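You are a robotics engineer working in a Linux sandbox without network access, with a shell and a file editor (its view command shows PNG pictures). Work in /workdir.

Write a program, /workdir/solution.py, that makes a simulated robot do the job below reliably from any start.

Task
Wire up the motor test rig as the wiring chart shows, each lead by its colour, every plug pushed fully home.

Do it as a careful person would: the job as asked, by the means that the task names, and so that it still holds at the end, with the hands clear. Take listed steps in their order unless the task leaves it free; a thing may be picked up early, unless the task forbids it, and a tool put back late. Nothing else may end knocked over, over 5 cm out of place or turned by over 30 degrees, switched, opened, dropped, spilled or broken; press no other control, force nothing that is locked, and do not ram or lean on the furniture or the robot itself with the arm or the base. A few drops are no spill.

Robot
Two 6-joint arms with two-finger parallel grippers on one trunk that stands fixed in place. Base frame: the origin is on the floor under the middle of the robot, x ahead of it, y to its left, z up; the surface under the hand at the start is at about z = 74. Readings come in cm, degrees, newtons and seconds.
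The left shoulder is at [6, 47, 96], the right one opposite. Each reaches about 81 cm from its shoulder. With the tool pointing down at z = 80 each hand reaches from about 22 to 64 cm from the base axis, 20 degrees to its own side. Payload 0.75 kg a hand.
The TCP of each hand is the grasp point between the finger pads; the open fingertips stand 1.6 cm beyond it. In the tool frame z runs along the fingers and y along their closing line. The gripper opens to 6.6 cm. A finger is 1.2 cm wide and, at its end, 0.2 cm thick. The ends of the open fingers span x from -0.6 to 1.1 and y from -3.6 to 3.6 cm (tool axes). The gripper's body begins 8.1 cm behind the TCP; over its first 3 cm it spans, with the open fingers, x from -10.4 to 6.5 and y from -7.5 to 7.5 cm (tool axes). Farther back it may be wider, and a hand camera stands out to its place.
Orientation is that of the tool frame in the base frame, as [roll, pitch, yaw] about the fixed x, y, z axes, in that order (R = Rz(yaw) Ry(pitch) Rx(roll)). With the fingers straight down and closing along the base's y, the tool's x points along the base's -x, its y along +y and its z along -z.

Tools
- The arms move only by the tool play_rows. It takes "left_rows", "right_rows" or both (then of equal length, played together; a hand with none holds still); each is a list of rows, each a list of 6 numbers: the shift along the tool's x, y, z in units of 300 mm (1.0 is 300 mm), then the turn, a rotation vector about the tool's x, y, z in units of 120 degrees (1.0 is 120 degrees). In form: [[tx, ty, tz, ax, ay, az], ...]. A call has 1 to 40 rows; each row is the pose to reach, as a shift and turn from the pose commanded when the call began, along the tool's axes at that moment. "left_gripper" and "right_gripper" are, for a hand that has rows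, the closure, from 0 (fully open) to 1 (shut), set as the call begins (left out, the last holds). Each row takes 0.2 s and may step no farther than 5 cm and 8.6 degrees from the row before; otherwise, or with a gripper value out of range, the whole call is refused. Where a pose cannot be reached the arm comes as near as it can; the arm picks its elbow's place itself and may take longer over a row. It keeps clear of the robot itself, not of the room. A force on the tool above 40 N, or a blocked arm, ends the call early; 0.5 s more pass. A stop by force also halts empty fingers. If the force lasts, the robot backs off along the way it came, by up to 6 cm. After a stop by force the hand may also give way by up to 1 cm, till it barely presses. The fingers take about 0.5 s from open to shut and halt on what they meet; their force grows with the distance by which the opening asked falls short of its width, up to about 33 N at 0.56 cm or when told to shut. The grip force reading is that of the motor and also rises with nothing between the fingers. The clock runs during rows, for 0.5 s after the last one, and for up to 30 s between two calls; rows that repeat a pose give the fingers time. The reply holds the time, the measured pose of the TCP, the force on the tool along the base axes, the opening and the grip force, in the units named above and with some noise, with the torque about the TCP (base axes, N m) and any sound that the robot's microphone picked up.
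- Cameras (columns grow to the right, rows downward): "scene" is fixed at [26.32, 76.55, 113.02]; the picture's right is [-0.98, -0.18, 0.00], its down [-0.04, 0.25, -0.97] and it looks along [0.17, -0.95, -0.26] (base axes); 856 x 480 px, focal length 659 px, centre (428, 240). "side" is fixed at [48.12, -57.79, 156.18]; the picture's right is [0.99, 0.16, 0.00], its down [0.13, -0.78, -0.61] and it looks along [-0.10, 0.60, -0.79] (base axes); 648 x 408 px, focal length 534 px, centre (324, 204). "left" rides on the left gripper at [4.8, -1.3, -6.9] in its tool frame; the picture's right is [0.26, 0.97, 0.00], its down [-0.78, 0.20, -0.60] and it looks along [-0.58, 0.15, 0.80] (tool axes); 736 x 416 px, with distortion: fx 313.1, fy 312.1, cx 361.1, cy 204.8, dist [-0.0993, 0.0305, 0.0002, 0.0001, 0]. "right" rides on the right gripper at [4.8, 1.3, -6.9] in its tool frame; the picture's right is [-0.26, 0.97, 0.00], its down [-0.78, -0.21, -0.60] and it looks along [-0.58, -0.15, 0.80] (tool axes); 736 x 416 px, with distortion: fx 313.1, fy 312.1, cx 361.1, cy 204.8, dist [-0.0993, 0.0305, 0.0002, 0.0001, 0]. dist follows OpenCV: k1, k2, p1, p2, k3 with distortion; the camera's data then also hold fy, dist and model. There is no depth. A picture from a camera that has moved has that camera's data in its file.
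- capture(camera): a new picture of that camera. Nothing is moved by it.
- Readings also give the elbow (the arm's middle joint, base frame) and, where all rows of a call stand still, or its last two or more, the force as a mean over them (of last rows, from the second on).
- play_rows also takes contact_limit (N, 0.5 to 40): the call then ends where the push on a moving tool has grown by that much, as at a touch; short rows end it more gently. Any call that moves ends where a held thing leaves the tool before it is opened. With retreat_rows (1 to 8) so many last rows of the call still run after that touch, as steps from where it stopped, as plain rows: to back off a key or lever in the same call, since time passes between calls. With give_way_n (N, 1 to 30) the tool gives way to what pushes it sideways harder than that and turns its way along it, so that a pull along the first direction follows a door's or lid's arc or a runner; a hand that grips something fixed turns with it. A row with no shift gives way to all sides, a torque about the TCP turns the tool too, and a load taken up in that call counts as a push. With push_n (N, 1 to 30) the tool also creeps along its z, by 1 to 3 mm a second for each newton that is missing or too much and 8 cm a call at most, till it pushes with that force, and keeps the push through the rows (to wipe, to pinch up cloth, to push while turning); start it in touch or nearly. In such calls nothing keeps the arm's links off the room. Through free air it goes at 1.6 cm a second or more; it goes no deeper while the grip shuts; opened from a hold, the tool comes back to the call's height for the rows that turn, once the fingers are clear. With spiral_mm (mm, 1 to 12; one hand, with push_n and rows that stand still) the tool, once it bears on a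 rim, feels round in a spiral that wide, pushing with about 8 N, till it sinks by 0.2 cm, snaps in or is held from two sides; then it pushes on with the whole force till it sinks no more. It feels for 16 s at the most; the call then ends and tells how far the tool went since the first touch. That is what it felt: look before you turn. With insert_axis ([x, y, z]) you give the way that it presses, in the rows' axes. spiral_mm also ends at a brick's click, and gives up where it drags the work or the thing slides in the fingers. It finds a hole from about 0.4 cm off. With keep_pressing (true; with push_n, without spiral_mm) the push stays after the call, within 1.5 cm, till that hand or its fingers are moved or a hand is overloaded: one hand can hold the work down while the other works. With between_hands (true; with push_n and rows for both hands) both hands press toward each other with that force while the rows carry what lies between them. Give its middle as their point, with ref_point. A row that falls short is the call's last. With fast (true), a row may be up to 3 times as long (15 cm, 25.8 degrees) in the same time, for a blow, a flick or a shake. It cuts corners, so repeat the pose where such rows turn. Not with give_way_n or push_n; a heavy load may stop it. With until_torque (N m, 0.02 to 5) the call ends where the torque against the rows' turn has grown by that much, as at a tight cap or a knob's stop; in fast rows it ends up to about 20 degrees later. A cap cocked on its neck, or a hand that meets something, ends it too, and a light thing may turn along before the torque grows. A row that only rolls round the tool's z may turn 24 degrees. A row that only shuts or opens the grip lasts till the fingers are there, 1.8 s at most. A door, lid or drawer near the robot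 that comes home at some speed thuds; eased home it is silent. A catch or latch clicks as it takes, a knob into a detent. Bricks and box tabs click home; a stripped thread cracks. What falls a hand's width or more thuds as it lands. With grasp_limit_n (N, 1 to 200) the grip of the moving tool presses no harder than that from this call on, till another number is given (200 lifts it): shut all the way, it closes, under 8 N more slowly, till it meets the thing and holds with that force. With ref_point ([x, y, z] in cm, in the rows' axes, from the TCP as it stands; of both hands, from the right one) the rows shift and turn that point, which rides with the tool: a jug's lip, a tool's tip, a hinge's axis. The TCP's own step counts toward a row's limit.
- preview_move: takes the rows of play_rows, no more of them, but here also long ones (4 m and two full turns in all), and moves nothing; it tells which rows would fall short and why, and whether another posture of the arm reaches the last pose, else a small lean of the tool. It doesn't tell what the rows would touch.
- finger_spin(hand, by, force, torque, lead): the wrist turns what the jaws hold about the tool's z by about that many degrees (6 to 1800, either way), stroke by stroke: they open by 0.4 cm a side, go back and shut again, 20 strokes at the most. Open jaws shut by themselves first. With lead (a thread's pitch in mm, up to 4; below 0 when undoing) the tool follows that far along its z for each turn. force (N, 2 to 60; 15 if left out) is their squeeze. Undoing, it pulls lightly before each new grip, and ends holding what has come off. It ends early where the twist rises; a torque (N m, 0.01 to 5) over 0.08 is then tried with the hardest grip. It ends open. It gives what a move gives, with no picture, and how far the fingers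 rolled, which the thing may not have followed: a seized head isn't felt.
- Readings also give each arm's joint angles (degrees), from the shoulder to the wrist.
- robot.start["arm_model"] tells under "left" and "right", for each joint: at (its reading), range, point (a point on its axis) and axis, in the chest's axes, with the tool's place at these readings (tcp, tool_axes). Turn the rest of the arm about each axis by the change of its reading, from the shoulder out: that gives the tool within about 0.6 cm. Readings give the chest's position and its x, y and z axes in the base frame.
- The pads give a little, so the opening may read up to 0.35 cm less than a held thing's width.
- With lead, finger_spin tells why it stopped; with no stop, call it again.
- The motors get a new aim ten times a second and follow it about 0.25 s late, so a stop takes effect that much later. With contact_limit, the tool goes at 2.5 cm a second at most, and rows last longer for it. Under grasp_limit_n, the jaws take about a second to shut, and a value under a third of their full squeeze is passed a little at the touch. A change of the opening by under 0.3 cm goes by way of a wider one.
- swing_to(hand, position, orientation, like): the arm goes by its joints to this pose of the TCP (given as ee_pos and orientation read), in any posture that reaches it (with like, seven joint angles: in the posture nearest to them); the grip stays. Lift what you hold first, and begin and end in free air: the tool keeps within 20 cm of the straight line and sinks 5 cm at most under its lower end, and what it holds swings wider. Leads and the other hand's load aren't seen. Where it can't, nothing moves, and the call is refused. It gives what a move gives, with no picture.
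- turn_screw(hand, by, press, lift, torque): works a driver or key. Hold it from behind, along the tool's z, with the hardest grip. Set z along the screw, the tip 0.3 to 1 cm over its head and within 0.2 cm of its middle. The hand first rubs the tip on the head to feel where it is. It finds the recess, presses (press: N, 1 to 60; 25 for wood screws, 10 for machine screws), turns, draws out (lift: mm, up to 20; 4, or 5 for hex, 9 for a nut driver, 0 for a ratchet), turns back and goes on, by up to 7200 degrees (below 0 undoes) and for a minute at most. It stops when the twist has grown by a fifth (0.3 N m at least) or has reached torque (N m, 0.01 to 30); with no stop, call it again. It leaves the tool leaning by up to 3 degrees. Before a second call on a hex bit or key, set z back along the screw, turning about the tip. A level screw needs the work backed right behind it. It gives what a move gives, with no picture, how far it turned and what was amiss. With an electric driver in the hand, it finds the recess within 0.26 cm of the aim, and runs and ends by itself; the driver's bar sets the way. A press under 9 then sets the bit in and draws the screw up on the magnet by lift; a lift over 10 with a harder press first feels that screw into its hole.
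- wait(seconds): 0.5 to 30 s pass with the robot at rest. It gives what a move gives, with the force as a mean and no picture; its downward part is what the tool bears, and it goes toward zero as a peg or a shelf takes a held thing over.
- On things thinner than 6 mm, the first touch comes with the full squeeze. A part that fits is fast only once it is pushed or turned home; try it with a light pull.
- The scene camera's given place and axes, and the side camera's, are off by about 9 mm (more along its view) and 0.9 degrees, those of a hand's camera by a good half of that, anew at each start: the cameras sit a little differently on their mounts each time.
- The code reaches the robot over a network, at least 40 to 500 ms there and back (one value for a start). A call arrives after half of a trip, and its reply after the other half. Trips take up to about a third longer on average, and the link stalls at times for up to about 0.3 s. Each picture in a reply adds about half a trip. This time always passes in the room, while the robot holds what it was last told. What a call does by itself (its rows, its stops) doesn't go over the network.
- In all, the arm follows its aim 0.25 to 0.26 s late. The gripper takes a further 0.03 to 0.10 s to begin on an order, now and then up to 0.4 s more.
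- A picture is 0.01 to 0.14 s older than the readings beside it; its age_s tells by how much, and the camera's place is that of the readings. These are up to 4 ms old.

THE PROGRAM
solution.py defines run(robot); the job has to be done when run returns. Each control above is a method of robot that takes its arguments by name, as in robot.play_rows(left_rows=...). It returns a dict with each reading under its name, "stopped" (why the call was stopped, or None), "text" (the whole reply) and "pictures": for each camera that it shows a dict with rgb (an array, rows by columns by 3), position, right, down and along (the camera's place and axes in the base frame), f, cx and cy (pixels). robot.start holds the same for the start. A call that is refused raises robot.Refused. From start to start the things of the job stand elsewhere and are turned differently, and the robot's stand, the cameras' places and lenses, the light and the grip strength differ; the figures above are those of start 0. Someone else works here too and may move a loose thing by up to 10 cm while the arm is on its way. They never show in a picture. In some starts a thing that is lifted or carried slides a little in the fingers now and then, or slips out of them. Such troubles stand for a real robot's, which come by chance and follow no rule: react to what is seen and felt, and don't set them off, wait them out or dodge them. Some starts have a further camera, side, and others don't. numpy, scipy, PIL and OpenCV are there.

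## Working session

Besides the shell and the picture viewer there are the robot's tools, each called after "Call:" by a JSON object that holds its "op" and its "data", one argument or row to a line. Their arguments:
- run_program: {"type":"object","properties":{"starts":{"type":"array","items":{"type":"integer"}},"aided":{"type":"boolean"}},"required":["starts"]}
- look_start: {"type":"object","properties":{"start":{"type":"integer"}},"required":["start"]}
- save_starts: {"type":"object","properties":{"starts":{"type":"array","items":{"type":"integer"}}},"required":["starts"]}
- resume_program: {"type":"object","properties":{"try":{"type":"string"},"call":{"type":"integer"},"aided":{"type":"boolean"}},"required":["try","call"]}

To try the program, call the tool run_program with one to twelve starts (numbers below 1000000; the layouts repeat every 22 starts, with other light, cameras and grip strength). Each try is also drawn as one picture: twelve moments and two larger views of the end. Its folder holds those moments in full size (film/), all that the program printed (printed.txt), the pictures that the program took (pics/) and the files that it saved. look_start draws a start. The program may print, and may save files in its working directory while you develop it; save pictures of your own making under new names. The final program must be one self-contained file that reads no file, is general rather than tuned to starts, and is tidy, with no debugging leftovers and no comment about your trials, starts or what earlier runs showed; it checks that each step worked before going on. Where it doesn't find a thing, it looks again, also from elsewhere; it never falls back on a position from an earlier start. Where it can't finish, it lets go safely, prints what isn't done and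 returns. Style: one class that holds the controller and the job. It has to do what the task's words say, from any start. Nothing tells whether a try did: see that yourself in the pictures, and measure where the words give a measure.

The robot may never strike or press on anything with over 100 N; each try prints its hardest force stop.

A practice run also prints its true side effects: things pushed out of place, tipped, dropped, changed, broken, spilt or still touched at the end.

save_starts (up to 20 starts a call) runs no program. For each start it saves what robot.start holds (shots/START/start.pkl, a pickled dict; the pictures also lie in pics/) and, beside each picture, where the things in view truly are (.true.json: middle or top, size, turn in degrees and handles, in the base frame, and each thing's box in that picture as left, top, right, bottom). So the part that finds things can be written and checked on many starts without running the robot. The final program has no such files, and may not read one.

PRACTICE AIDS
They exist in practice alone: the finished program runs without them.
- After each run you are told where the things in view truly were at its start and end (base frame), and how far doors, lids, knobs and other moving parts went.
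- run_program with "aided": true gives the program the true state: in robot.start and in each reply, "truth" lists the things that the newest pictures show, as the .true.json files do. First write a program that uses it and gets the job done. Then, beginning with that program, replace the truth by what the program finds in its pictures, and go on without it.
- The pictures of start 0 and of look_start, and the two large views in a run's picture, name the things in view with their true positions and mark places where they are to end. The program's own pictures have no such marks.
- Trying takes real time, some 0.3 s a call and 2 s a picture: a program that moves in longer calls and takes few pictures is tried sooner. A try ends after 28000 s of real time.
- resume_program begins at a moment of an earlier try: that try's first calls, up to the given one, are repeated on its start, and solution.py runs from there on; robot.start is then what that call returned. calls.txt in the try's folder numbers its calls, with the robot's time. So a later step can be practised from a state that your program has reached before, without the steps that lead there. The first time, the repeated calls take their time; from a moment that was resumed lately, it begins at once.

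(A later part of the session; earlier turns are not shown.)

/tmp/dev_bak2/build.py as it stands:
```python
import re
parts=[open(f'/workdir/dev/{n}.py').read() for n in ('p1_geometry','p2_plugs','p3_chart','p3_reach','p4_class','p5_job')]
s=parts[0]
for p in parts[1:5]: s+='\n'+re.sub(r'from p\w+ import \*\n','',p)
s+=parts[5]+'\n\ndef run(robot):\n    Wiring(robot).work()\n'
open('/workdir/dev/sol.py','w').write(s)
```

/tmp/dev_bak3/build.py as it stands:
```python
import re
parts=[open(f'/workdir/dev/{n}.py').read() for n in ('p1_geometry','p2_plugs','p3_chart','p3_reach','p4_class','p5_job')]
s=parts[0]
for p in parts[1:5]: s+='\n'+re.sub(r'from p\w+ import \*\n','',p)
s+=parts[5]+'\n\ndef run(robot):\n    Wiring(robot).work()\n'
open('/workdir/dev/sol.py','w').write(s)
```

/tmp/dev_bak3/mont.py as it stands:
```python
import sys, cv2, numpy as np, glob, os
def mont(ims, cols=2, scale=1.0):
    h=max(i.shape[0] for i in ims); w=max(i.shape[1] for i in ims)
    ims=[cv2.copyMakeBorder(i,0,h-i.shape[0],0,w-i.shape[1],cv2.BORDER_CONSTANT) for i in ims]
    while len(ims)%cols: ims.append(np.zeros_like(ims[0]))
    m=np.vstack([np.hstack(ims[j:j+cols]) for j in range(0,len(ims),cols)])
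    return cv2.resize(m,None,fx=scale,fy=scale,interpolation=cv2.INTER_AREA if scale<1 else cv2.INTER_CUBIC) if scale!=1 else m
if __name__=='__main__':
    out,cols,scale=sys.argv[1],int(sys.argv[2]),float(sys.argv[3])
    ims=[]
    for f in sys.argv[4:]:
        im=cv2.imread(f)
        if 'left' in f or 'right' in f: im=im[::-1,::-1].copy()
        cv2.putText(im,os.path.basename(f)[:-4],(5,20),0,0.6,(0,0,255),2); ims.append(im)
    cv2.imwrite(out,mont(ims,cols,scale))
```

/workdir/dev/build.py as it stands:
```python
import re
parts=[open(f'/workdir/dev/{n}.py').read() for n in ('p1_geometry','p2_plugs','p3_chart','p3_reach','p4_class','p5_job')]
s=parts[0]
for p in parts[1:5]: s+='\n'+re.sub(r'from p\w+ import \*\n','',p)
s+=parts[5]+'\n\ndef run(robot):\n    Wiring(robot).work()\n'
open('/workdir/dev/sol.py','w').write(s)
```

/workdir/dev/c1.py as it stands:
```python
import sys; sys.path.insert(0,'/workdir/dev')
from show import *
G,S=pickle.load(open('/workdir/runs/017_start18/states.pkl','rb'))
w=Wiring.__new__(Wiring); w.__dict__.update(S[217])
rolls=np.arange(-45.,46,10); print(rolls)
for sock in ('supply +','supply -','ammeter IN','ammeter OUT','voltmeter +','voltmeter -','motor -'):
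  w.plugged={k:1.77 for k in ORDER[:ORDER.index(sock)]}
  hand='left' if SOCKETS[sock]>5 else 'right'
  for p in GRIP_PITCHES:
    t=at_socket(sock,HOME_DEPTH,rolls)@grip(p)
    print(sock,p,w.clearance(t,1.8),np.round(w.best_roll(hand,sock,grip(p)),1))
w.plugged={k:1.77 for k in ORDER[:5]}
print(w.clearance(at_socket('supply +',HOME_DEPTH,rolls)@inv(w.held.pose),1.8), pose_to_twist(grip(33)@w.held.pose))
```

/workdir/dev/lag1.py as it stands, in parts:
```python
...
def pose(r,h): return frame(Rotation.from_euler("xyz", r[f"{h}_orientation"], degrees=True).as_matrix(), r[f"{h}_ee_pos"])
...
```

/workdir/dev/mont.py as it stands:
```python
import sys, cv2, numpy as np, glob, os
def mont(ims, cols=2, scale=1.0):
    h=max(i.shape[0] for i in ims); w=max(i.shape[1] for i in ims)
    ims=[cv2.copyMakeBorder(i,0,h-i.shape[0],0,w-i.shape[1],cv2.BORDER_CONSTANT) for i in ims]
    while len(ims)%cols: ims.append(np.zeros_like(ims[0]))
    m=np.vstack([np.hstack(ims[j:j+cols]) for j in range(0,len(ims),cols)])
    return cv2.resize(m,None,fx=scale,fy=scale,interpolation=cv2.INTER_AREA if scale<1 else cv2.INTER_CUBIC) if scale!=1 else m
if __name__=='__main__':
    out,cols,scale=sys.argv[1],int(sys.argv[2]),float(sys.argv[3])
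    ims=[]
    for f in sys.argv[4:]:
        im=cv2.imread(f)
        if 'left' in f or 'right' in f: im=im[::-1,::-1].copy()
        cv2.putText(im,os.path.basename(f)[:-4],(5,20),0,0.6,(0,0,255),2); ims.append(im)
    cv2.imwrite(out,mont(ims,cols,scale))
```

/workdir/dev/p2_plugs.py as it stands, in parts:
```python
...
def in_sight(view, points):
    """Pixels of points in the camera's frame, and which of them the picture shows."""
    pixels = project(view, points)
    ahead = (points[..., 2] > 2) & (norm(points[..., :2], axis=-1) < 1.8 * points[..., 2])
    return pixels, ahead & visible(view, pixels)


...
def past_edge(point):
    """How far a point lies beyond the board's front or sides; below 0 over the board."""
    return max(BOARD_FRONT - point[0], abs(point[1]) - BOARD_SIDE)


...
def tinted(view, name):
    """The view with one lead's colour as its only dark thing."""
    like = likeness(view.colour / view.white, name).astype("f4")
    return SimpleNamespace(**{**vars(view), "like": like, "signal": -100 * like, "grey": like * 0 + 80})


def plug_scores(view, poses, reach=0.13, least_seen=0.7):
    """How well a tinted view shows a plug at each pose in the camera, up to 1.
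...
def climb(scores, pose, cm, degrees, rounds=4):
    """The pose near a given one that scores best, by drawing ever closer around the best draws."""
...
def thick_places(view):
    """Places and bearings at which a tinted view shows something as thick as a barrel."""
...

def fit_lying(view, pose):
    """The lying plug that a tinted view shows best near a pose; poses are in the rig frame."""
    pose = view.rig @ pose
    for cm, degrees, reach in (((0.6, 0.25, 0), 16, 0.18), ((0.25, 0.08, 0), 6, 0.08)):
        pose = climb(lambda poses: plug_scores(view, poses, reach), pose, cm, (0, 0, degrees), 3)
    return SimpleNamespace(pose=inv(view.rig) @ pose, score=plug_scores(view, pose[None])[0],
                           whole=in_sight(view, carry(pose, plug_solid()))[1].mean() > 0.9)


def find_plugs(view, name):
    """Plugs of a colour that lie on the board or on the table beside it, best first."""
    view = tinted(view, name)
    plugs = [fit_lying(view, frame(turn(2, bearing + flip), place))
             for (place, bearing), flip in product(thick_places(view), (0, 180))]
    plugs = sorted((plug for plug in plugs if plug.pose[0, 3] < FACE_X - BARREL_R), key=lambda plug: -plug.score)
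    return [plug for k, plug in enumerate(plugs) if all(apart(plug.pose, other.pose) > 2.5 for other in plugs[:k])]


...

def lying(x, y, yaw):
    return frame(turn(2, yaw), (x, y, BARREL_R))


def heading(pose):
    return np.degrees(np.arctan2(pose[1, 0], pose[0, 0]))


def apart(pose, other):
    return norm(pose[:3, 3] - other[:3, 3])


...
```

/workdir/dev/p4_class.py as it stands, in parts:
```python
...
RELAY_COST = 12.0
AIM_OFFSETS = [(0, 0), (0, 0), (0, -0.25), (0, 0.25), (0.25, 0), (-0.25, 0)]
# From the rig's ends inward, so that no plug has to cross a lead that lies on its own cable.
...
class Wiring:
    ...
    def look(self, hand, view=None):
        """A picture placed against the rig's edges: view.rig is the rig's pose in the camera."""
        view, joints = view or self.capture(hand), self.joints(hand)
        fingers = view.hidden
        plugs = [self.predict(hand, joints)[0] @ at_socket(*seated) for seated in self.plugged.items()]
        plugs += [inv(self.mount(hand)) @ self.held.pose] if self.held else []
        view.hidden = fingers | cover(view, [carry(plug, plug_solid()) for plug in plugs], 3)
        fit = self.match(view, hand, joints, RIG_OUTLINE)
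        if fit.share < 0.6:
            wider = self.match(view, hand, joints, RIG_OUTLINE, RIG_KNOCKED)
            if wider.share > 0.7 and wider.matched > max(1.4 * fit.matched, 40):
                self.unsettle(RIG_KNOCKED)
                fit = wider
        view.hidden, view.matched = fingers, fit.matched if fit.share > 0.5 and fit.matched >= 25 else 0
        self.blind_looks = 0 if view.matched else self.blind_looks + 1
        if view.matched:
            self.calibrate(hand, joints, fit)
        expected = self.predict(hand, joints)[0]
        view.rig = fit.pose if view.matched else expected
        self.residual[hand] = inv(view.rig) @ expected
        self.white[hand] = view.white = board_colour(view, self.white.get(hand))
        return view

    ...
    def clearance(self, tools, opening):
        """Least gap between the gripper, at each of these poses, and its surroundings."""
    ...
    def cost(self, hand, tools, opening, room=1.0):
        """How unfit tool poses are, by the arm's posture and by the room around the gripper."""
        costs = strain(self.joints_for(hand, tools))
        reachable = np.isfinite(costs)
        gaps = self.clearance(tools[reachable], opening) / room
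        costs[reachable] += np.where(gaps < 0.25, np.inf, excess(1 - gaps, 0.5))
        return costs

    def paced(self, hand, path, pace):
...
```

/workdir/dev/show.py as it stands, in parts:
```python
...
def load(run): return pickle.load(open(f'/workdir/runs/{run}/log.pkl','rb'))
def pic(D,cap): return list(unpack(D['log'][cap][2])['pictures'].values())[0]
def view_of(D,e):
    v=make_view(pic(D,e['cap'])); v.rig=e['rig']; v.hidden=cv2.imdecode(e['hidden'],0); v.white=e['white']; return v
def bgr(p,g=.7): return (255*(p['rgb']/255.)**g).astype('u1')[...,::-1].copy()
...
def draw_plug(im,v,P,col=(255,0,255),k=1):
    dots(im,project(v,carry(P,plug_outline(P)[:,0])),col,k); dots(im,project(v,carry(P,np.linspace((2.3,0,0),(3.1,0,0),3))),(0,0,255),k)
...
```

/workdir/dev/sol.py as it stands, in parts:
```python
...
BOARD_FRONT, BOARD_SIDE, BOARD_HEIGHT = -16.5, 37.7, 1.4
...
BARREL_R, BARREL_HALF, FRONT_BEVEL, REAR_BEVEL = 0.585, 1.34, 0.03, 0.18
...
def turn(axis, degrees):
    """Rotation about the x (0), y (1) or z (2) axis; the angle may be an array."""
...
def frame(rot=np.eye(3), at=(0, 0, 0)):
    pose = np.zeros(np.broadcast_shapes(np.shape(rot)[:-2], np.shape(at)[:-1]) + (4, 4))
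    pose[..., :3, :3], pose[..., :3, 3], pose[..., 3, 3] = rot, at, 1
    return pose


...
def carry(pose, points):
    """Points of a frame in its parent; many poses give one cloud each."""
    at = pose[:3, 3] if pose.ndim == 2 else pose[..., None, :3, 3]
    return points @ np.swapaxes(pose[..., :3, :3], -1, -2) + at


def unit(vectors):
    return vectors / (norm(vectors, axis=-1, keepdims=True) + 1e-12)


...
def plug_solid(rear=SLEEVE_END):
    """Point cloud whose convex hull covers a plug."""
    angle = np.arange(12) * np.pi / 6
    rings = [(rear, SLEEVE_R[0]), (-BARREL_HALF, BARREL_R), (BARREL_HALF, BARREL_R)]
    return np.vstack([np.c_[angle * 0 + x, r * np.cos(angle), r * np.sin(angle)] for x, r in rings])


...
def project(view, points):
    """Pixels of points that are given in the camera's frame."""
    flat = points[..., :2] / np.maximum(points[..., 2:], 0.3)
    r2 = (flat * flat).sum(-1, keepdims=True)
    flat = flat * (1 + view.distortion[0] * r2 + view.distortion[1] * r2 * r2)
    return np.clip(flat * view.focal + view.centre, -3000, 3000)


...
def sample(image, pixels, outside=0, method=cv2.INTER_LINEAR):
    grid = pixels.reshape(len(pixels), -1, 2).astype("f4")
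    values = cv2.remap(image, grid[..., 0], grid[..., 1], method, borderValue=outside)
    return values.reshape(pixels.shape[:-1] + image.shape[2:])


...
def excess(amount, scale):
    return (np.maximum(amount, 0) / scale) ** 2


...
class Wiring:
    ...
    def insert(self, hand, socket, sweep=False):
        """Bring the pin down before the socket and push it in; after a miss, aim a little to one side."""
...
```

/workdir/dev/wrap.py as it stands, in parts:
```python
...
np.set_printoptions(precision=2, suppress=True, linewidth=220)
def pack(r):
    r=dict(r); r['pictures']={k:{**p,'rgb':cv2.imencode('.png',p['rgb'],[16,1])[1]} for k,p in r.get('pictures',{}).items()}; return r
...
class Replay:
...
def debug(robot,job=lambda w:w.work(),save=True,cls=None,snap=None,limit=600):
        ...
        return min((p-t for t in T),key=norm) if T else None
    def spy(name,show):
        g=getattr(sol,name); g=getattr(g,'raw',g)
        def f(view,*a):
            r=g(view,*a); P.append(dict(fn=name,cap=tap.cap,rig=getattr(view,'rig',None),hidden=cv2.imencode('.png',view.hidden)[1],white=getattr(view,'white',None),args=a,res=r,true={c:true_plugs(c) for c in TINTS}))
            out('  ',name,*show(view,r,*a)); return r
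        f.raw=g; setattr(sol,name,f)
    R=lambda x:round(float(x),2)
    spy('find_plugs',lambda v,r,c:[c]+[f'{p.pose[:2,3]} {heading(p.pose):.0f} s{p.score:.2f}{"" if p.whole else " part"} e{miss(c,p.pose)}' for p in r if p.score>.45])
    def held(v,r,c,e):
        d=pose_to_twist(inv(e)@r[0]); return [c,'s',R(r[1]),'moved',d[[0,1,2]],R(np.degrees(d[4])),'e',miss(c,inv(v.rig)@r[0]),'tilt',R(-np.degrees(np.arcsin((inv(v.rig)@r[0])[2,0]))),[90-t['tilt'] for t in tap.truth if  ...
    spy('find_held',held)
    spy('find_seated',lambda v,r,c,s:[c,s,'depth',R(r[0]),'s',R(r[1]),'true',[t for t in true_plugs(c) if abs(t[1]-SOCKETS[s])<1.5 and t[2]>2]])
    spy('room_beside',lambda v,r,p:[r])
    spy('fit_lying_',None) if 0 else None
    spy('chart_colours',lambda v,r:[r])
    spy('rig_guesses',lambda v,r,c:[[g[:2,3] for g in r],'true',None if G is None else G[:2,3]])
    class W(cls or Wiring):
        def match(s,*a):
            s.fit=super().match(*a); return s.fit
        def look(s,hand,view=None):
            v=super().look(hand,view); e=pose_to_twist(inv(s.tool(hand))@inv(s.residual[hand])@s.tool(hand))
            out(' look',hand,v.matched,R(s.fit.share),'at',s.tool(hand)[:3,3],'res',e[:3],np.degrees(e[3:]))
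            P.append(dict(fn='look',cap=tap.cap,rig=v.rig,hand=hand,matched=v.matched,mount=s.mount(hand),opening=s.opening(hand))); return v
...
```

View /workdir/v/a.jpg

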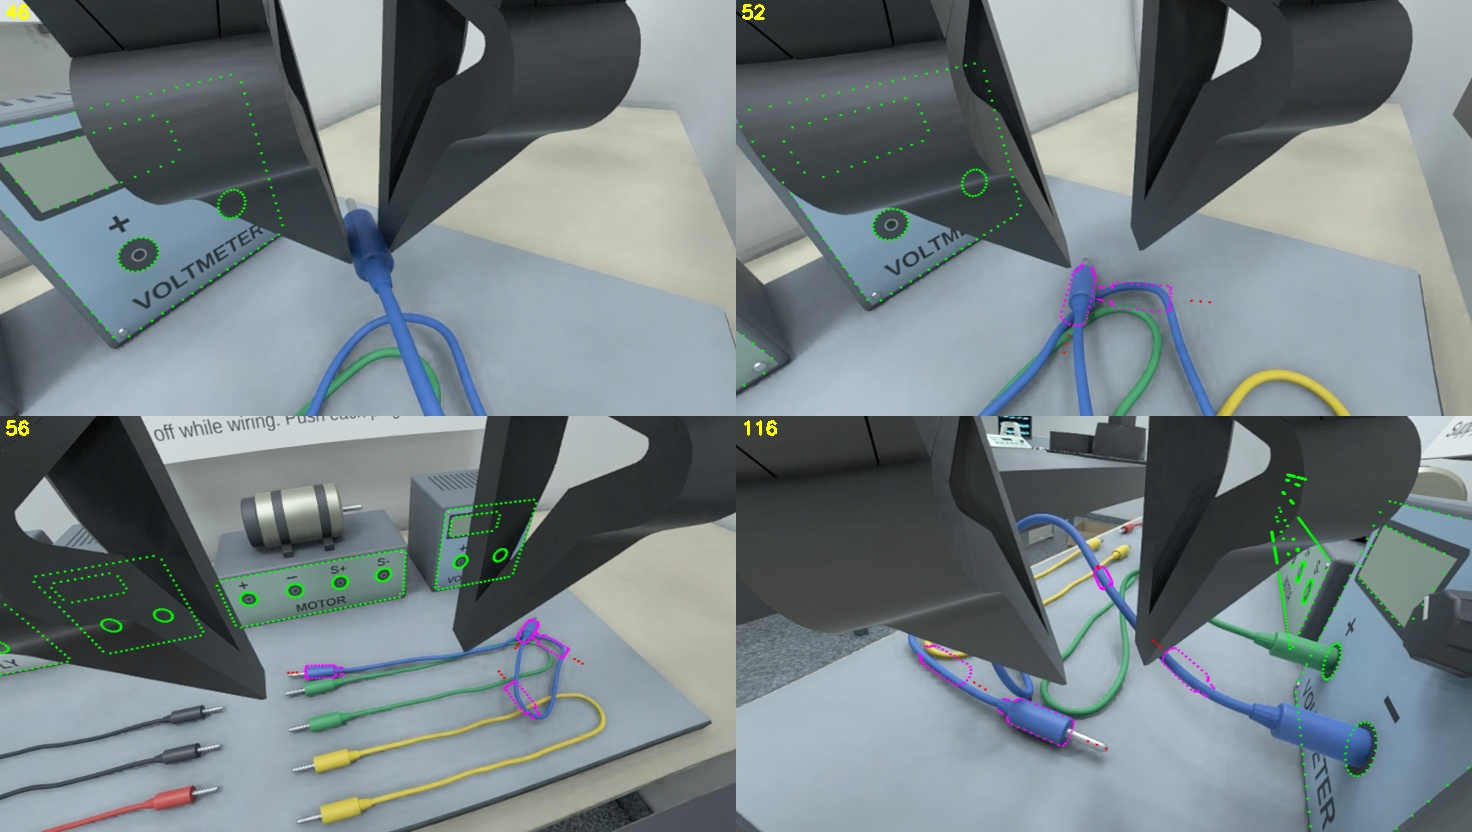

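```bash
cd /workdir; cat > dev/e2.py <<'E'
import sys; sys.path.insert(0,'/workdir/dev')
from show import *
D=load('017_start18')
for e in D['P']:
    if e['fn']=='find_plugs' and e['cap']+1 in (52,56,116,118):
        v=tinted(view_of(D,e),'blue'); print(e['cap']+1,e['true']['blue'],[ (t['tilt'],t['yaw']) for t in D['log'][e['cap']][2]['truth'] if t['name']=='blue plug'])
        for (p,b),flip in product(thick_places(v)[:4],(0,180)):
            s=''
            for tilt,up in ((0,0),(12,.25),(-12,.25),(0,.4)):
                eye=inv(v.rig)[:3,3]; q=p+(eye-p)*up/(eye[2]-p[2])
                f=fit_lying(v,frame(turn(2,b+flip)@turn(1,tilt),q)); s+=f' | {f.pose[:3,3]} {heading(f.pose):.0f} {f.score:.2f}'
            print(s)
E
python3 dev/e2.py
```

```text
52 [array([-2.  , -5.41,  0.6 ]), array([ -2.31, -28.11,   0.8 ])] [(90, -9.0), (76, -155.0)]
 | [ -2.81 -27.36   0.59] 119 0.68 | [ -3.2  -26.91   0.88] 116 0.58 | [ -2.72 -27.59   0.62] 125 0.55 | [ -3.11 -27.09   0.98] 119 0.67
 | [ -2.63 -27.71   0.59] -59 0.67 | [ -2.62 -27.78   0.58] -53 0.88 | [ -3.22 -27.15   0.93] -55 0.55 | [ -3.2  -27.19   0.99] -51 0.50
 | [ -5.72 -28.92   0.58] -25 0.38 | [ -5.52 -28.82   0.84] -22 0.36 | [ -6.04 -28.66   0.73] -27 0.37 | [ -5.95 -28.55   0.98] -26 0.36
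 | [ -5.38 -28.78   0.58] -155 0.42 | [ -5.52 -28.57   0.85] -144 0.41 | [ -5.49 -28.62   0.82] -166 0.42 | [ -5.57 -28.43   0.98] -155 0.41
 | [ -6.79 -28.52   0.58] 154 0.37 | [ -6.93 -28.27   0.88] 167 0.34 | [ -6.35 -28.77   0.63] 157 0.38 | [ -6.98 -28.18   0.98] 154 0.36
 | [ -6.12 -28.84   0.58] -38 0.36 | [ -5.77 -29.12   0.49] -35 0.35 | [ -6.42 -28.39   0.98] -33 0.38 | [ -6.27 -28.5    0.98] -37 0.35
 | [ -5.8  -24.53   0.58] 140 0.28 | [ -6.01 -24.3    0.87] 138 0.27 | [ -5.53 -23.83   0.84] 135 0.24 | [ -6.05 -24.27   0.98] 138 0.27
 | [ -5.35 -24.88   0.58] -50 0.26 | [ -5.33 -24.98   0.61] -48 0.30 | [ -5.45 -24.38   0.94] -65 0.19 | [ -5.83 -23.88   0.98] -64 0.15
56 [array([-2.  , -5.41,  0.6 ]), array([ -2.31, -28.11,   0.8 ])] [(90, -9.0), (76, -155.0)]
 | [-2.1  -5.87  0.59] 77 0.93 | [-2.29 -5.89  0.83] 70 1.00 | [-2.38 -5.87  0.84] 92 0.97 | [-2.42 -5.86  0.99] 78 0.93
 | [-2.11 -6.55  0.59] -82 0.47 | [-2.29 -6.5   0.71] -78 0.54 | [-2.48 -6.48  0.96] -97 0.55 | [-2.41 -6.54  0.99] -82 0.46
 | [ -2.82 -27.56   0.59] 123 0.76 | [ -3.45 -26.76   0.85] 125 0.53 | [ -2.87 -27.53   0.63] 127 0.73 | [ -3.1  -27.22   0.99] 123 0.74
 | [ -2.68 -27.68   0.59] -48 0.76 | [ -2.66 -27.91   0.54] -54 0.93 | [ -3.24 -27.23   0.96] -48 0.69 | [ -2.94 -27.36   0.99] -47 0.74
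 | [ -5.86 -28.93   0.59] -29 0.41 | [ -5.63 -28.73   0.89] -22 0.39 | [ -6.03 -28.74   0.69] -27 0.40 | [ -6.15 -28.54   0.99] -30 0.41
 | [ -5.39 -28.79   0.59] -152 0.41 | [ -5.53 -28.51   0.81] -140 0.42 | [ -5.58 -28.53   0.87] -168 0.43 | [ -5.65 -28.38   0.99] -152 0.41
 | [ -3.48 -14.51   0.59] 91 0.30 | [ -3.63 -14.45   0.74] 86 0.29 | [ -3.02 -14.69   0.85] 87 0.27 | [ -3.77 -14.32   0.99] 91 0.30
 | [ -2.74 -14.78   0.59] -91 0.28 | [ -3.69 -15.19   0.78] -92 0.30 | [ -2.87 -14.51   0.8 ] -93 0.27 | [ -3.01 -14.52   0.99] -90 0.27
116 [array([  5.91, -28.87,   4.  ]), array([ -3.67, -30.04,   0.6 ])] [(90, -90.0), (90, 91.0)]
 | [ -4.48 -29.89   0.59] 1 0.86 | [ -4.32 -30.05   0.83] 10 0.87 | [ -4.36 -30.08   0.84] -8 0.86 | [ -4.28 -30.2    0.99] 2 0.85
 | [ -5.11 -29.89   0.59] -165 0.50 | [ -5.1  -30.01   0.68] -176 0.52 | [ -4.92 -30.01   0.95] 174 0.45 | [ -5.2  -30.32   0.99] -165 0.40
 | [ -9.27 -13.29   0.59] 125 0.52 | [ -9.88 -12.5    0.55] 117 0.50 | [-10.03 -12.87   1.07] 133 0.48 | [ -8.74 -14.42   0.99] 126 0.48
 | [ -9.17 -13.48   0.59] -50 0.32 | [ -8.58 -14.03   0.7 ] -34 0.46 | [ -9.22 -13.48   0.8 ] -55 0.46 | [ -8.79 -14.56   0.99] -58 0.45
 | [ -9.23 -13.34   0.59] 125 0.52 | [ -9.5  -12.7    0.31] 118 0.50 | [ -8.42 -14.62   0.9 ] 130 0.46 | [ -8.71 -14.45   0.98] 125 0.49
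 | [ -8.98 -13.49   0.59] -44 0.45 | [ -8.48 -14.73   0.88] -49 0.47 | [ -8.92 -13.59   0.53] -55 0.45 | [ -8.6  -14.34   0.98] -43 0.46
 | [ -8.28 -14.49   0.59] 127 0.47 | [ -8.19 -14.3    0.36] 118 0.46 | [ -8.13 -15.21   1.13] 131 0.41 | [ -8.   -15.3    0.98] 125 0.45
 | [ -7.21 -15.53   0.59] -42 0.41 | [ -7.2  -15.86   0.91] -33 0.38 | [ -8.39 -13.94   0.28] -54 0.44 | [ -7.05 -16.1    0.98] -43 0.39
118 [array([  5.91, -28.87,   4.  ]), array([ -3.67, -30.04,   0.6 ])] [(90, -90.0), (90, 91.0)]
 | [ -4.47 -29.96   0.58] 0 0.80 | [ -4.61 -29.98   0.75] -4 0.54 | [ -4.84 -29.86   0.87] 6 0.80 | [ -4.93 -29.89   0.98] 1 0.82
 | [ -4.33 -29.94   0.58] 175 0.59 | [ -5.05 -29.87   0.82] 177 0.46 | [ -5.17 -29.94   0.87] -175 0.48 | [ -4.94 -29.87   0.98] 176 0.55
 | [ -2.33 -27.17   0.58] 74 0.52 | [ -2.46 -27.24   0.69] 60 0.59 | [ -2.9  -27.08   1.01] 92 0.40 | [ -2.76 -27.05   0.98] 71 0.52
 | [ -3.04 -29.55   0.58] -98 0.40 | [ -3.13 -29.44   0.51] -89 0.42 | [ -2.97 -28.55   0.97] -108 0.44 | [ -3.69 -29.33   0.98] -113 0.45
 | [ -6.83 -27.37   0.59] 133 0.28 | [ -7.07 -27.36   0.8 ] 125 0.29 | [ -6.98 -27.5    0.84] 141 0.28 | [ -7.25 -27.36   0.98] 133 0.28
 | [ -6.68 -27.59   0.58] -35 0.26 | [ -7.62 -27.17   0.97] -27 0.22 | [ -6.95 -28.89   1.09] -58 0.36 | [ -7.25 -27.49   0.98] -34 0.23
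 | [ -8.77 -26.97   0.58] 147 0.31 | [ -8.96 -26.97   0.75] 142 0.30 | [ -8.97 -27.04   0.92] 154 0.33 | [ -9.15 -27.01   0.98] 148 0.32
 | [ -8.4  -27.17   0.58] -41 0.25 | [ -8.46 -27.27   0.8 ] -35 0.31 | [ -8.68 -26.78   0.8 ] -22 0.18 | [ -7.67 -27.16   0.98] -33 0.22
```

```bash
cd /workdir; python3 - <<'E'
def sub(f,a,b):
    s=open(f).read(); assert s.count(a)==1,(f,a,s.count(a)); open(f,'w').write(s.replace(a,b))
def between(f,a,b,new):
    s=open(f).read(); i=s.index(a); j=s.index(b,i); open(f,'w').write(s[:i]+new+s[j:])
f='dev/p2_plugs.py'
between(f,'def fit_lying','def find_plugs','''def resting(poses, eye, floor):
    """Plugs moved along their sight lines till they rest on the floor, with the lower end if tilted."""
    x, y, z = np.moveaxis(poses[..., :3, 0], -1, 0)
    rise, sight = np.clip(z, -0.28, 0.28), poses[..., :3, 3] - eye
    drop = floor + BARREL_R + BARREL_HALF * np.abs(rise) - eye[2]
    rot = turn(2, np.degrees(np.arctan2(y, x))) @ turn(1, -np.degrees(np.arcsin(rise)))
    return frame(rot, eye + sight * drop[..., None] / sight[..., 2:])


def fit_lying(view, pose):
    """The plug that a tinted view shows best near a pose in the rig frame, flat or propped on a cable.

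    The rarer ways to lie, propped or on the table, have to fit better for the same score.
    """
    eye, on_table = inv(view.rig)[:3, 3], pose[2, 3] < 0

    def placed(poses):
        return view.rig @ resting(poses, eye, -BOARD_HEIGHT * on_table)

    def fitted(pose, propped):
        for cm, degrees, reach in (((0.6, 0.25, 0), 16, 0.18), ((0.25, 0.08, 0), 6, 0.08)):
            pose = climb(lambda poses: plug_scores(view, placed(poses), reach), pose, cm,
                         (0, propped * degrees / 2, degrees), 3)
        pose = placed(pose)
        return SimpleNamespace(pose=inv(view.rig) @ pose,
                               score=plug_scores(view, pose[None])[0] - 0.1 * propped - 0.2 * on_table,
                               whole=in_sight(view, carry(pose, plug_solid()))[1].mean() > 0.9)

    flat = fitted(frame(turn(2, np.degrees(np.arctan2(pose[1, 0], pose[0, 0]))), pose[:3, 3]), False)
    return max(flat, fitted(flat.pose, True), key=lambda plug: plug.score) if 0.4 < flat.score < 0.85 else flat


''')
between(f,'def lying(x','def apart','')
sub('dev/wrap.py','def pack(r):','def heading(pose): return np.degrees(np.arctan2(pose[1,0],pose[0,0]))\ndef tilt(pose): return -np.degrees(np.arcsin(pose[2,0]))\ndef pack(r):')
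sub('dev/wrap.py',"    spy('fit_lying_',None) if 0 else None\n","")
sub('dev/wrap.py',"{heading(p.pose):.0f} s{p.score","{heading(p.pose):.0f}/{tilt(p.pose):.0f} s{p.score")
f='dev/p4_class.py'
sub(f,'''        view.hidden, view.matched = fingers, fit.matched if fit.share > 0.5 and fit.matched >= 25 else 0
''','''        trusted = fit.share > 0.5 and fit.matched >= 25 or fit.share > 0.75 and fit.matched >= 14
        view.hidden, view.matched = fingers, fit.matched * trusted
''')
sub(f,'''        gaps = self.clearance(tools[reachable], opening) / room
        costs[reachable] += np.where(gaps < 0.25, np.inf, excess(1 - gaps, 0.5))
''','''        gaps = self.clearance(tools[reachable], opening)
        tight = excess(1 - gaps / room, 0.5) + excess(0.55 - gaps / room, 0.12)
        costs[reachable] += np.where(gaps < (room - 1) / 3, np.inf, tight)
''')
sub(f,"AIM_OFFSETS = [(0, 0), (0, 0), (0, -0.25), (0, 0.25), (0.25, 0), (-0.25, 0)]","AIM_OFFSETS = [(0, 0), (0, 0), (0, 0), (0, 0.2), (0, -0.2), (0.2, 0), (-0.2, 0), (0, 0)]")
E
python3 dev/build.py; python3 dev/c1.py 2>&1 | head -30; cat > dev/e1.py <<'E'
"""Re-run find_plugs on logged views; print results that are tilted, near the edge or wrong."""
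import sys; sys.path.insert(0,'/workdir/dev')
from show import *
n=0;t=time.time()
for run in sys.argv[1:]:
    D=load(run); seen=set()
    for e in D['P']:
        if e['fn']!='find_plugs' or e['cap']>310 and '017_start18' in run: continue
        v=view_of(D,e); c=e['args'][0]
        for c in ({c,'black'} if e['cap'] not in seen else {c}):
            r=sol.find_plugs(v,c); n+=1
            for p in r:
                if p.score<.55: continue
                m=min((carry(p.pose,np.array([.5,0,0]))-t for t in e['true'][c]),key=norm,default=np.ones(3)*9)
                if past_edge(p.pose[:3,3])>-.7 or (norm(m)>.6 and p.whole) or abs(tilt(p.pose))>1: print(run,e['cap']+1,c,c==e['args'][0],p.pose[:3,3],round(heading(p.pose)),round(tilt(p.pose)),round(p.score,2),p.whole,m,flush=True)
        seen.add(e['cap'])
print(n,(time.time()-t)/n)
E
(python3 dev/e1.py 017_start18 017_start11 > /tmp/e1a.txt &) ; python3 dev/e1.py 017_start14 017_start16 016_start3; sleep 5; cat /tmp/e1a.txt
```

```text
[-45. -35. -25. -15.  -5.   5.  15.  25.  35.  45.]
supply + 21 [-0.66 -0.33 -0.33 -0.33 -0.31 -0.31 -0.31 -0.33 -0.33 -0.66] [ inf -45.]
supply + 27 [-0.41  0.04  0.04  0.04  0.04  0.04  0.04  0.04  0.04 -0.41] [21.7  5. ]
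supply + 33 [0.23 0.25 0.33 0.42 0.42 0.42 0.42 0.33 0.25 0.17] [2.7 5. ]
supply + 39 [0.44 0.51 0.55 0.67 0.79 0.79 0.67 0.55 0.51 0.51] [0.2 5. ]
supply - 21 [ 0.73  0.73  0.73  0.73  0.73  0.13 -0.57 -0.33 -0.44 -0.66] [  2.3 -35. ]
supply - 27 [ 0.86  0.86  0.86  0.86  0.86  0.19  0.07  0.07  0.07 -0.41] [  2. -35.]
supply - 33 [0.85 0.85 0.85 0.85 0.85 0.72 0.63 0.71 0.71 0.42] [ 0.5 10. ]
supply - 39 [0.68 0.84 0.84 0.84 0.84 0.84 0.84 0.84 0.84 0.68] [ 0.3 10. ]
ammeter IN 21 [-0.66  0.04  0.28  0.71  0.73  0.73 -0.17 -0.33 -0.18 -0.18] [0.3 0. ]
ammeter IN 27 [-0.41  0.57  0.86  0.86  0.86  0.79  0.07  0.07  0.14  0.44] [0.1 0. ]
ammeter IN 33 [-0.29  0.85  0.85  0.85  0.85  0.85  0.71  0.71  0.72  0.84] [0.1 0. ]
ammeter IN 39 [0.26 0.84 0.84 0.84 0.84 0.84 0.84 0.84 0.84 0.68] [0.1 0. ]
ammeter OUT 21 [ 0.2  -0.28 -0.33 -0.3  -0.31 -0.08 -0.1  -0.31 -0.27 -0.94] [ 9.3 10. ]
ammeter OUT 27 [ 0.19  0.04  0.04  0.04  0.04  0.16  0.07  0.04  0.04 -0.89] [ 5.8 10. ]
ammeter OUT 33 [ 0.19  0.25  0.33  0.42  0.42  0.45  0.42  0.42  0.26 -0.36] [ 1.1 10. ]
ammeter OUT 39 [0.2  0.51 0.55 0.67 0.79 0.81 0.79 0.79 0.51 0.46] [0.2 0. ]
voltmeter + 21 [-1.22  0.49  0.73  0.73  0.73  0.73 -0.07 -0.33 -0.18 -0.18] [0.3 0. ]
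voltmeter + 27 [-1.24  0.66  0.86  0.86  0.86  0.86  0.07  0.07  0.23  0.19] [0.1 0. ]
voltmeter + 33 [-0.36  0.85  0.85  0.85  0.85  0.85  0.71  0.71  0.74  0.19] [0.1 0. ]
voltmeter + 39 [0.46 0.84 0.84 0.84 0.84 0.84 0.84 0.84 0.84 0.2 ] [0.1 0. ]
voltmeter - 21 [ 0.3  -0.18 -0.33 -0.29 -0.31 -0.18 -0.02 -0.31 -0.31 -0.33] [  9.6 -45. ]
voltmeter - 27 [0.3  0.04 0.04 0.04 0.04 0.16 0.16 0.04 0.04 0.04] [  9.5 -45. ]
voltmeter - 33 [0.36 0.25 0.33 0.42 0.42 0.45 0.44 0.42 0.3  0.26] [ 2.7 -5. ]
voltmeter - 39 [0.56 0.51 0.55 0.67 0.79 0.81 0.8  0.79 0.53 0.51] [ 0.2 -5. ]
motor - 21 [-0.25  0.67  0.88  0.88  0.88  0.88  0.88  0.88 -0.16  0.1 ] [0.1 5. ]
motor - 27 [-0.22  0.86  0.86  0.86  0.86  0.86  0.86  0.86  0.5   0.13] [0.1 0. ]
motor - 33 [0.17 0.85 0.85 0.85 0.85 0.85 0.85 0.85 0.84 0.12] [0.1 0. ]
motor - 39 [0.68 0.84 0.84 0.84 0.84 0.84 0.84 0.84 0.84 0.09] [0.1 0. ]
[0.05 0.04 0.13 0.21 0.21 0.22 0.24 0.16 0.08 0.11] [-0.19  0.04 -0.12 -0.    0.   -0.01]
017_start14 76 black False [-3.77  4.56  0.79] -92 -9 0.73 True [-0.03 -1.41  0.27]
017_start16 87 blue True [ -5.86 -28.36   0.59] -42 0 0.56 True [-11.18   0.19  -3.41]
017_start16 118 black False [-7.37  5.76  0.96] 88 16 0.79 True [-0.04  0.75  0.22]
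016_start3 59 black False [-3.76  6.08  0.88] 88 13 0.81 True [-0.02  1.03  0.17]
016_start3 73 black False [-3.74  5.89  0.92] 89 15 0.8 True [-0.    0.84  0.2 ]
016_start3 133 black False [-7.35  5.99  0.91] 89 14 0.79 True [-0.    0.96  0.19]
016_start3 195 black False [-8.2  26.21  0.96] -108 -16 0.75 True [-14.11  -4.22  -2.9 ]
101 1.689811907192268
017_start18 52 blue True [ -2.79 -27.61   0.86] -52 12 0.79 True [-0.19  0.12 -0.04]
017_start18 56 blue True [ -2.8  -27.7    0.83] -52 10 0.83 True [-0.2   0.02 -0.06]
017_start18 58 black False [-7.3   4.71  0.77] -83 -8 0.73 True [ 0.05 -1.29  0.23]
017_start18 87 black False [-3.78  5.8   0.96] 89 16 0.81 True [-0.08  0.82  0.22]
017_start18 118 black False [  5.9  -15.83   0.74] 71 6 0.58 False [  9.75 -20.83   0.08]
017_start18 146 black False [-7.31  4.49  0.58] -95 0 0.66 True [-0.06 -1.51 -0.01]
017_start18 209 black False [-6.89  6.92  0.89] -82 13 0.84 False [-0.03  0.93  0.18]
017_start18 256 red True [-16.53   6.42   0.58] -111 0 1.0 True [ 0.09  0.22 -0.01]
017_start18 258 red True [-8.77 28.2   0.59] -179 0 0.56 True [-14.84   3.76  -3.41]
017_start18 258 black False [-6.96  6.17  0.92] -97 -15 0.86 True [-0.33  0.18  0.45]
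017_start18 260 red True [-16.57   6.51   0.59] -108 0 0.97 False [ 0.07  0.3  -0.01]
017_start18 271 black False [-19.43 -31.72  -0.48] -98 14 0.56 False [-12.8  -37.72  -1.21]
017_start18 273 black False [-19.33 -38.86  -0.82] -99 0 0.7 False [-12.71 -44.87  -1.41]
017_start18 276 red True [-16.56   6.32   0.59] -112 0 0.81 False [ 0.05  0.12 -0.01]
017_start18 284 black False [ 0.22 35.91  0.88] -137 -13 0.64 False [-5.71  5.54 -3.01]
017_start11 57 black False [-3.76  6.02  0.91] 88 14 0.79 True [-0.01  0.97  0.19]
017_start11 119 black False [-7.36  6.25  0.87] 88 12 0.79 True [-0.11  1.22  0.17]
```

```bash
cd /workdir; cat > dev/e3.py <<'E'
import sys; sys.path.insert(0,'/workdir/dev')
from show import *
ims=[]
for a in sys.argv[1:]:
    run,cap,c=a.split(':'); D=load(run); e=[e for e in D['P'] if e['fn']=='find_plugs' and e['cap']+1==int(cap)][0]
    v=view_of(D,e); r=sol.find_plugs(v,c); print(a,[(p.pose[:3,3],round(heading(p.pose)),round(tilt(p.pose)),round(p.score,2),p.whole) for p in r[:3]])
    k=5; im=cv2.resize(bgr(pic(D,e['cap'])),None,fx=k,fy=k,interpolation=2)
    best=[p for p in r if abs(tilt(p.pose))>1] or r
    P=v.rig@best[0].pose; draw_plug(im,v,P,k=k)
    x,y=np.clip(project(v,P[:3,3]),(48,40),v.size-(48,40)).astype(int)
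    ims.append(im[(y-40)*k:(y+40)*k,(x-48)*k:(x+48)*k][::-1,::-1].copy())
cv2.imwrite('/workdir/v/a.jpg',mont(ims,3))
E
python3 dev/e3.py 017_start11:57:black 017_start18:87:black 017_start18:58:black 016_start3:195:black 017_start18:258:black 017_start18:209:black
```

```text
017_start11:57:black [(array([-3.76,  6.02,  0.91]), 88, 14, np.float64(0.79), np.True_), (array([-13.69,  -6.53,   0.59]), 81, 0, np.float64(0.46), np.True_), (array([-10.01,  -6.35,   0.59]), 83, 0, np.float64(0.38), np.True_)]
017_start18:87:black [(array([-3.78,  5.8 ,  0.96]), 89, 16, np.float64(0.81), np.True_), (array([-13.73,  -6.18,   0.59]), 80, 0, np.float64(0.34), np.True_), (array([-22.56,  -2.77,  -0.81]), 172, 0, np.float64(0.34), np.False_)]
017_start18:58:black [(array([-7.3 ,  4.71,  0.77]), -83, -8, np.float64(0.73), np.True_), (array([-10.63,   5.33,   0.59]), -97, 0, np.float64(0.49), np.True_), (array([-14.21,   5.31,   0.59]), -96, 0, np.float64(0.44), np.True_)]
016_start3:195:black [(array([-7.35,  6.24,  0.59]), -91, 0, np.float64(0.97), np.True_), (array([-8.2 , 26.21,  0.96]), -108, -16, np.float64(0.75), np.True_), (array([-7.91, 23.56,  0.59]), -71, 0, np.float64(0.38), np.True_)]
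017_start18:258:black [(array([-6.96,  6.17,  0.92]), -97, -15, np.float64(0.86), np.True_), (array([-6.74, 35.33,  0.59]), 167, 0, np.float64(0.44), np.True_), (array([-6.56, 14.24,  0.59]), -90, 0, np.float64(0.29), np.True_)]
017_start18:209:black [(array([-6.89,  6.92,  0.89]), -82, 13, np.float64(0.84), np.False_), (array([-6.5 , 11.16,  0.59]), -84, 0, np.float64(0.38), np.True_), (array([-14.1 ,   6.12,   0.59]), -104, 0, np.float64(0.33), np.True_)]
```

View /workdir/v/a.jpg

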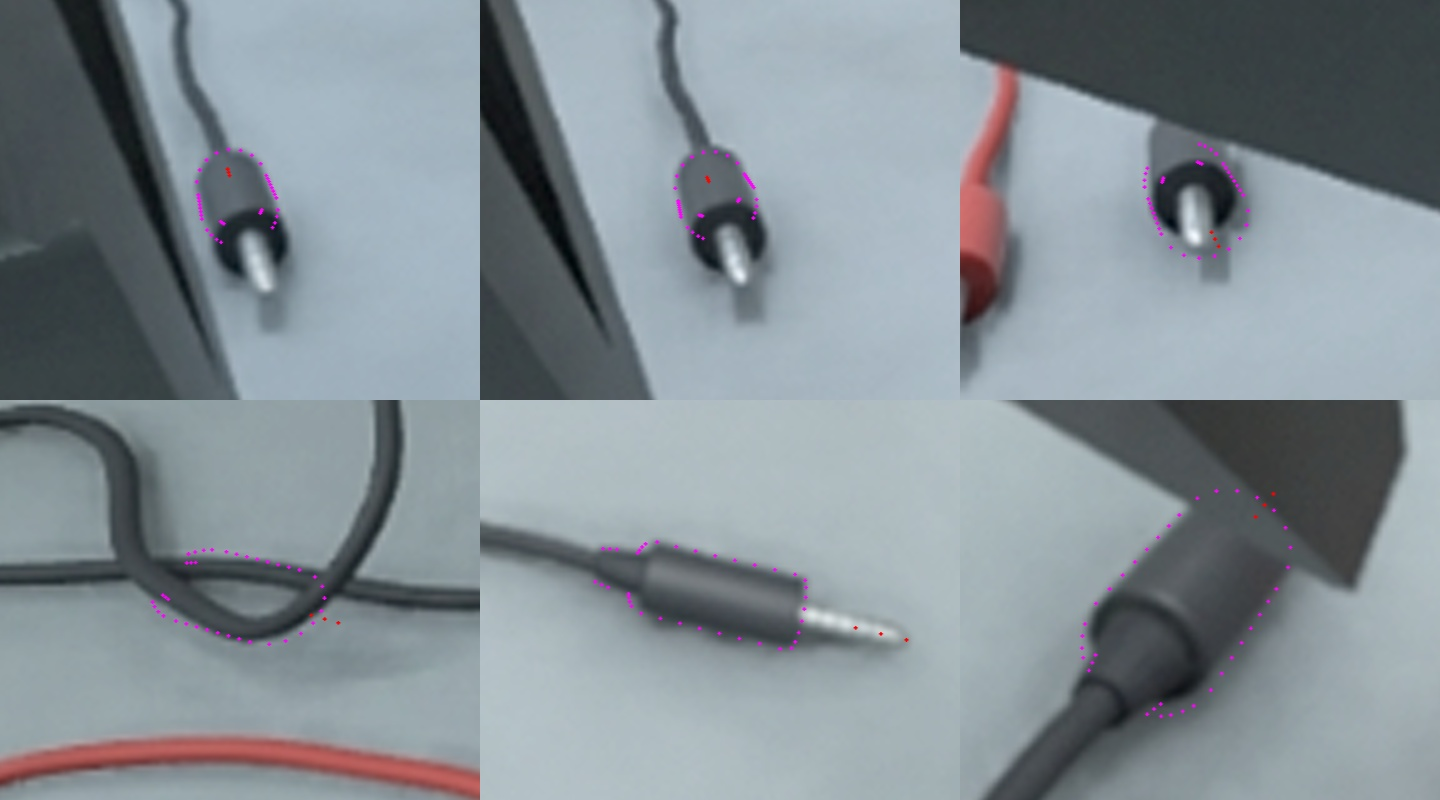

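```bash
cd /workdir; python3 - <<'E'
def sub(f,a,b):
    s=open(f).read(); assert s.count(a)==1,(f,a,s.count(a)); open(f,'w').write(s.replace(a,b))
def between(f,a,b,new):
    s=open(f).read(); i=s.index(a); j=s.index(b,i); open(f,'w').write(s[:i]+new+s[j:])
f='dev/p2_plugs.py'
between(f,'        pose = placed(pose)\n','def find_plugs','''        pose = placed(pose)
        core, seen = in_sight(view, carry(pose, np.linspace((-1, 0, 0), (1, 0, 0), 9)))
        hollow = np.mean(seen * np.clip(1 - sample(view.like, core) / 0.35, 0, 1))
        score = plug_scores(view, pose[None])[0] - hollow / 2 - 0.1 * propped - 0.2 * on_table
        whole = in_sight(view, carry(pose, plug_solid()))[1].mean() > 0.9
        return SimpleNamespace(pose=inv(view.rig) @ pose, score=score, whole=whole)

    fits = [fitted(frame(turn(2, np.degrees(np.arctan2(pose[1, 0], pose[0, 0]))), pose[:3, 3]), False)]
    if 0.45 < fits[0].score < 0.85 and unit(eye - pose[:3, 3])[2] > 0.6:
        fits += [fitted(fits[0].pose, propped) for propped in (False, True)]
    return max(fits, key=lambda fit: fit.score)


''')
E
python3 dev/build.py; (python3 dev/e1.py 017_start18 017_start11 > /tmp/e1a.txt &) ; python3 dev/e1.py 017_start14 017_start16 016_start3; sleep 5; cat /tmp/e1a.txt
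```

```text
016_start3 195 black False [-8.2  26.21  0.96] -108 -16 0.65 True [-14.11  -4.22  -2.9 ]
101 1.30978526219283
017_start18 52 blue True [ -2.79 -27.61   0.86] -52 12 0.79 True [-0.19  0.12 -0.04]
017_start18 56 blue True [ -2.8  -27.7    0.83] -52 10 0.83 True [-0.2   0.02 -0.06]
017_start18 209 black False [-6.89  6.92  0.89] -82 13 0.84 False [-0.03  0.93  0.18]
017_start18 256 red True [-16.53   6.42   0.58] -111 0 1.0 True [ 0.09  0.22 -0.01]
017_start18 258 red True [-8.77 28.2   0.59] -179 0 0.56 True [-14.85   3.76  -3.41]
017_start18 258 black False [-6.96  6.17  0.92] -97 -15 0.86 True [-0.33  0.18  0.45]
017_start18 260 red True [-16.57   6.51   0.59] -108 0 0.97 False [ 0.07  0.3  -0.01]
017_start18 271 black False [-19.43 -31.72  -0.48] -98 14 0.56 False [-12.8  -37.72  -1.21]
017_start18 273 black False [-19.32 -38.86  -0.82] -99 0 0.7 False [-12.7  -44.87  -1.41]
017_start18 276 red True [-16.56   6.3    0.59] -112 0 0.88 False [ 0.06  0.1  -0.01]
017_start11 180 black False [-8.13 26.15  0.59] -99 0 0.65 True [-14.07  -4.31  -3.41]
```

```bash
cd /workdir; cat > dev/e4.py <<'E'
import sys; sys.path.insert(0,'/workdir/dev')
from show import *
D=load('017_start18'); e=[e for e in D['P'] if e['fn']=='find_plugs' and e['cap']+1==258][0]
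v=tinted(view_of(D,e),'black'); print(e['true']['black'], inv(v.rig)[:3,3]); print(thick_places(v))
for yaw in (-100,-95,-90,-85):
  P=frame(turn(2,yaw),(-6.75,6.4,.585)); print(yaw,plug_scores(v,(v.rig@P)[None]), end=' '); f=fit_lying(v,P); print(f.pose[:3,3],heading(f.pose),tilt(f.pose),f.score)
E
python3 dev/e4.py
```

```text
[array([-6.69,  5.51,  0.6 ]), array([ 5.58, 30.03,  4.  ])] [-18.96   6.85  24.51]
[(array([-6.7 ,  5.9 ,  0.58]), np.int64(90)), (array([-6.7 , 35.3 ,  0.58]), np.int64(150)), (array([ 6.9 , 19.1 ,  0.58]), np.int64(90)), (array([-4.9 , 34.9 ,  0.58]), np.int64(15)), (array([-3.1 , 35.1 ,  0.58]), np.int64(0)), (array([6.9 , 4.7 , 0.58]), np.int64(90)), (array([6.9 , 3.3 , 0.58]), np.int64(90)), (array([-6.9 , 15.1 ,  0.58]), np.int64(105)), (array([-16.57,  21.72,  -0.81]), np.int64(60)), (array([-16.57,  32.73,  -0.81]), np.int64(60)), (array([-16.57,  29.56,  -0.81]), np.int64(120))]
-100 [-0.19] [-6.95  6.17  0.9 ] -96.81025743455628 -13.752800338119753 0.8632461049339989
-95 [0.28] [-6.97  6.17  0.93] -97.11188547791596 -14.895224997446356 0.8630657889626244
-90 [0.45] [-6.94  6.17  0.89] -96.43643885970366 -13.291838025944251 0.8628675330768932
-85 [0.44] [-6.97  6.17  0.93] -97.04119738073791 -14.798031467402101 0.8636000416495583
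```

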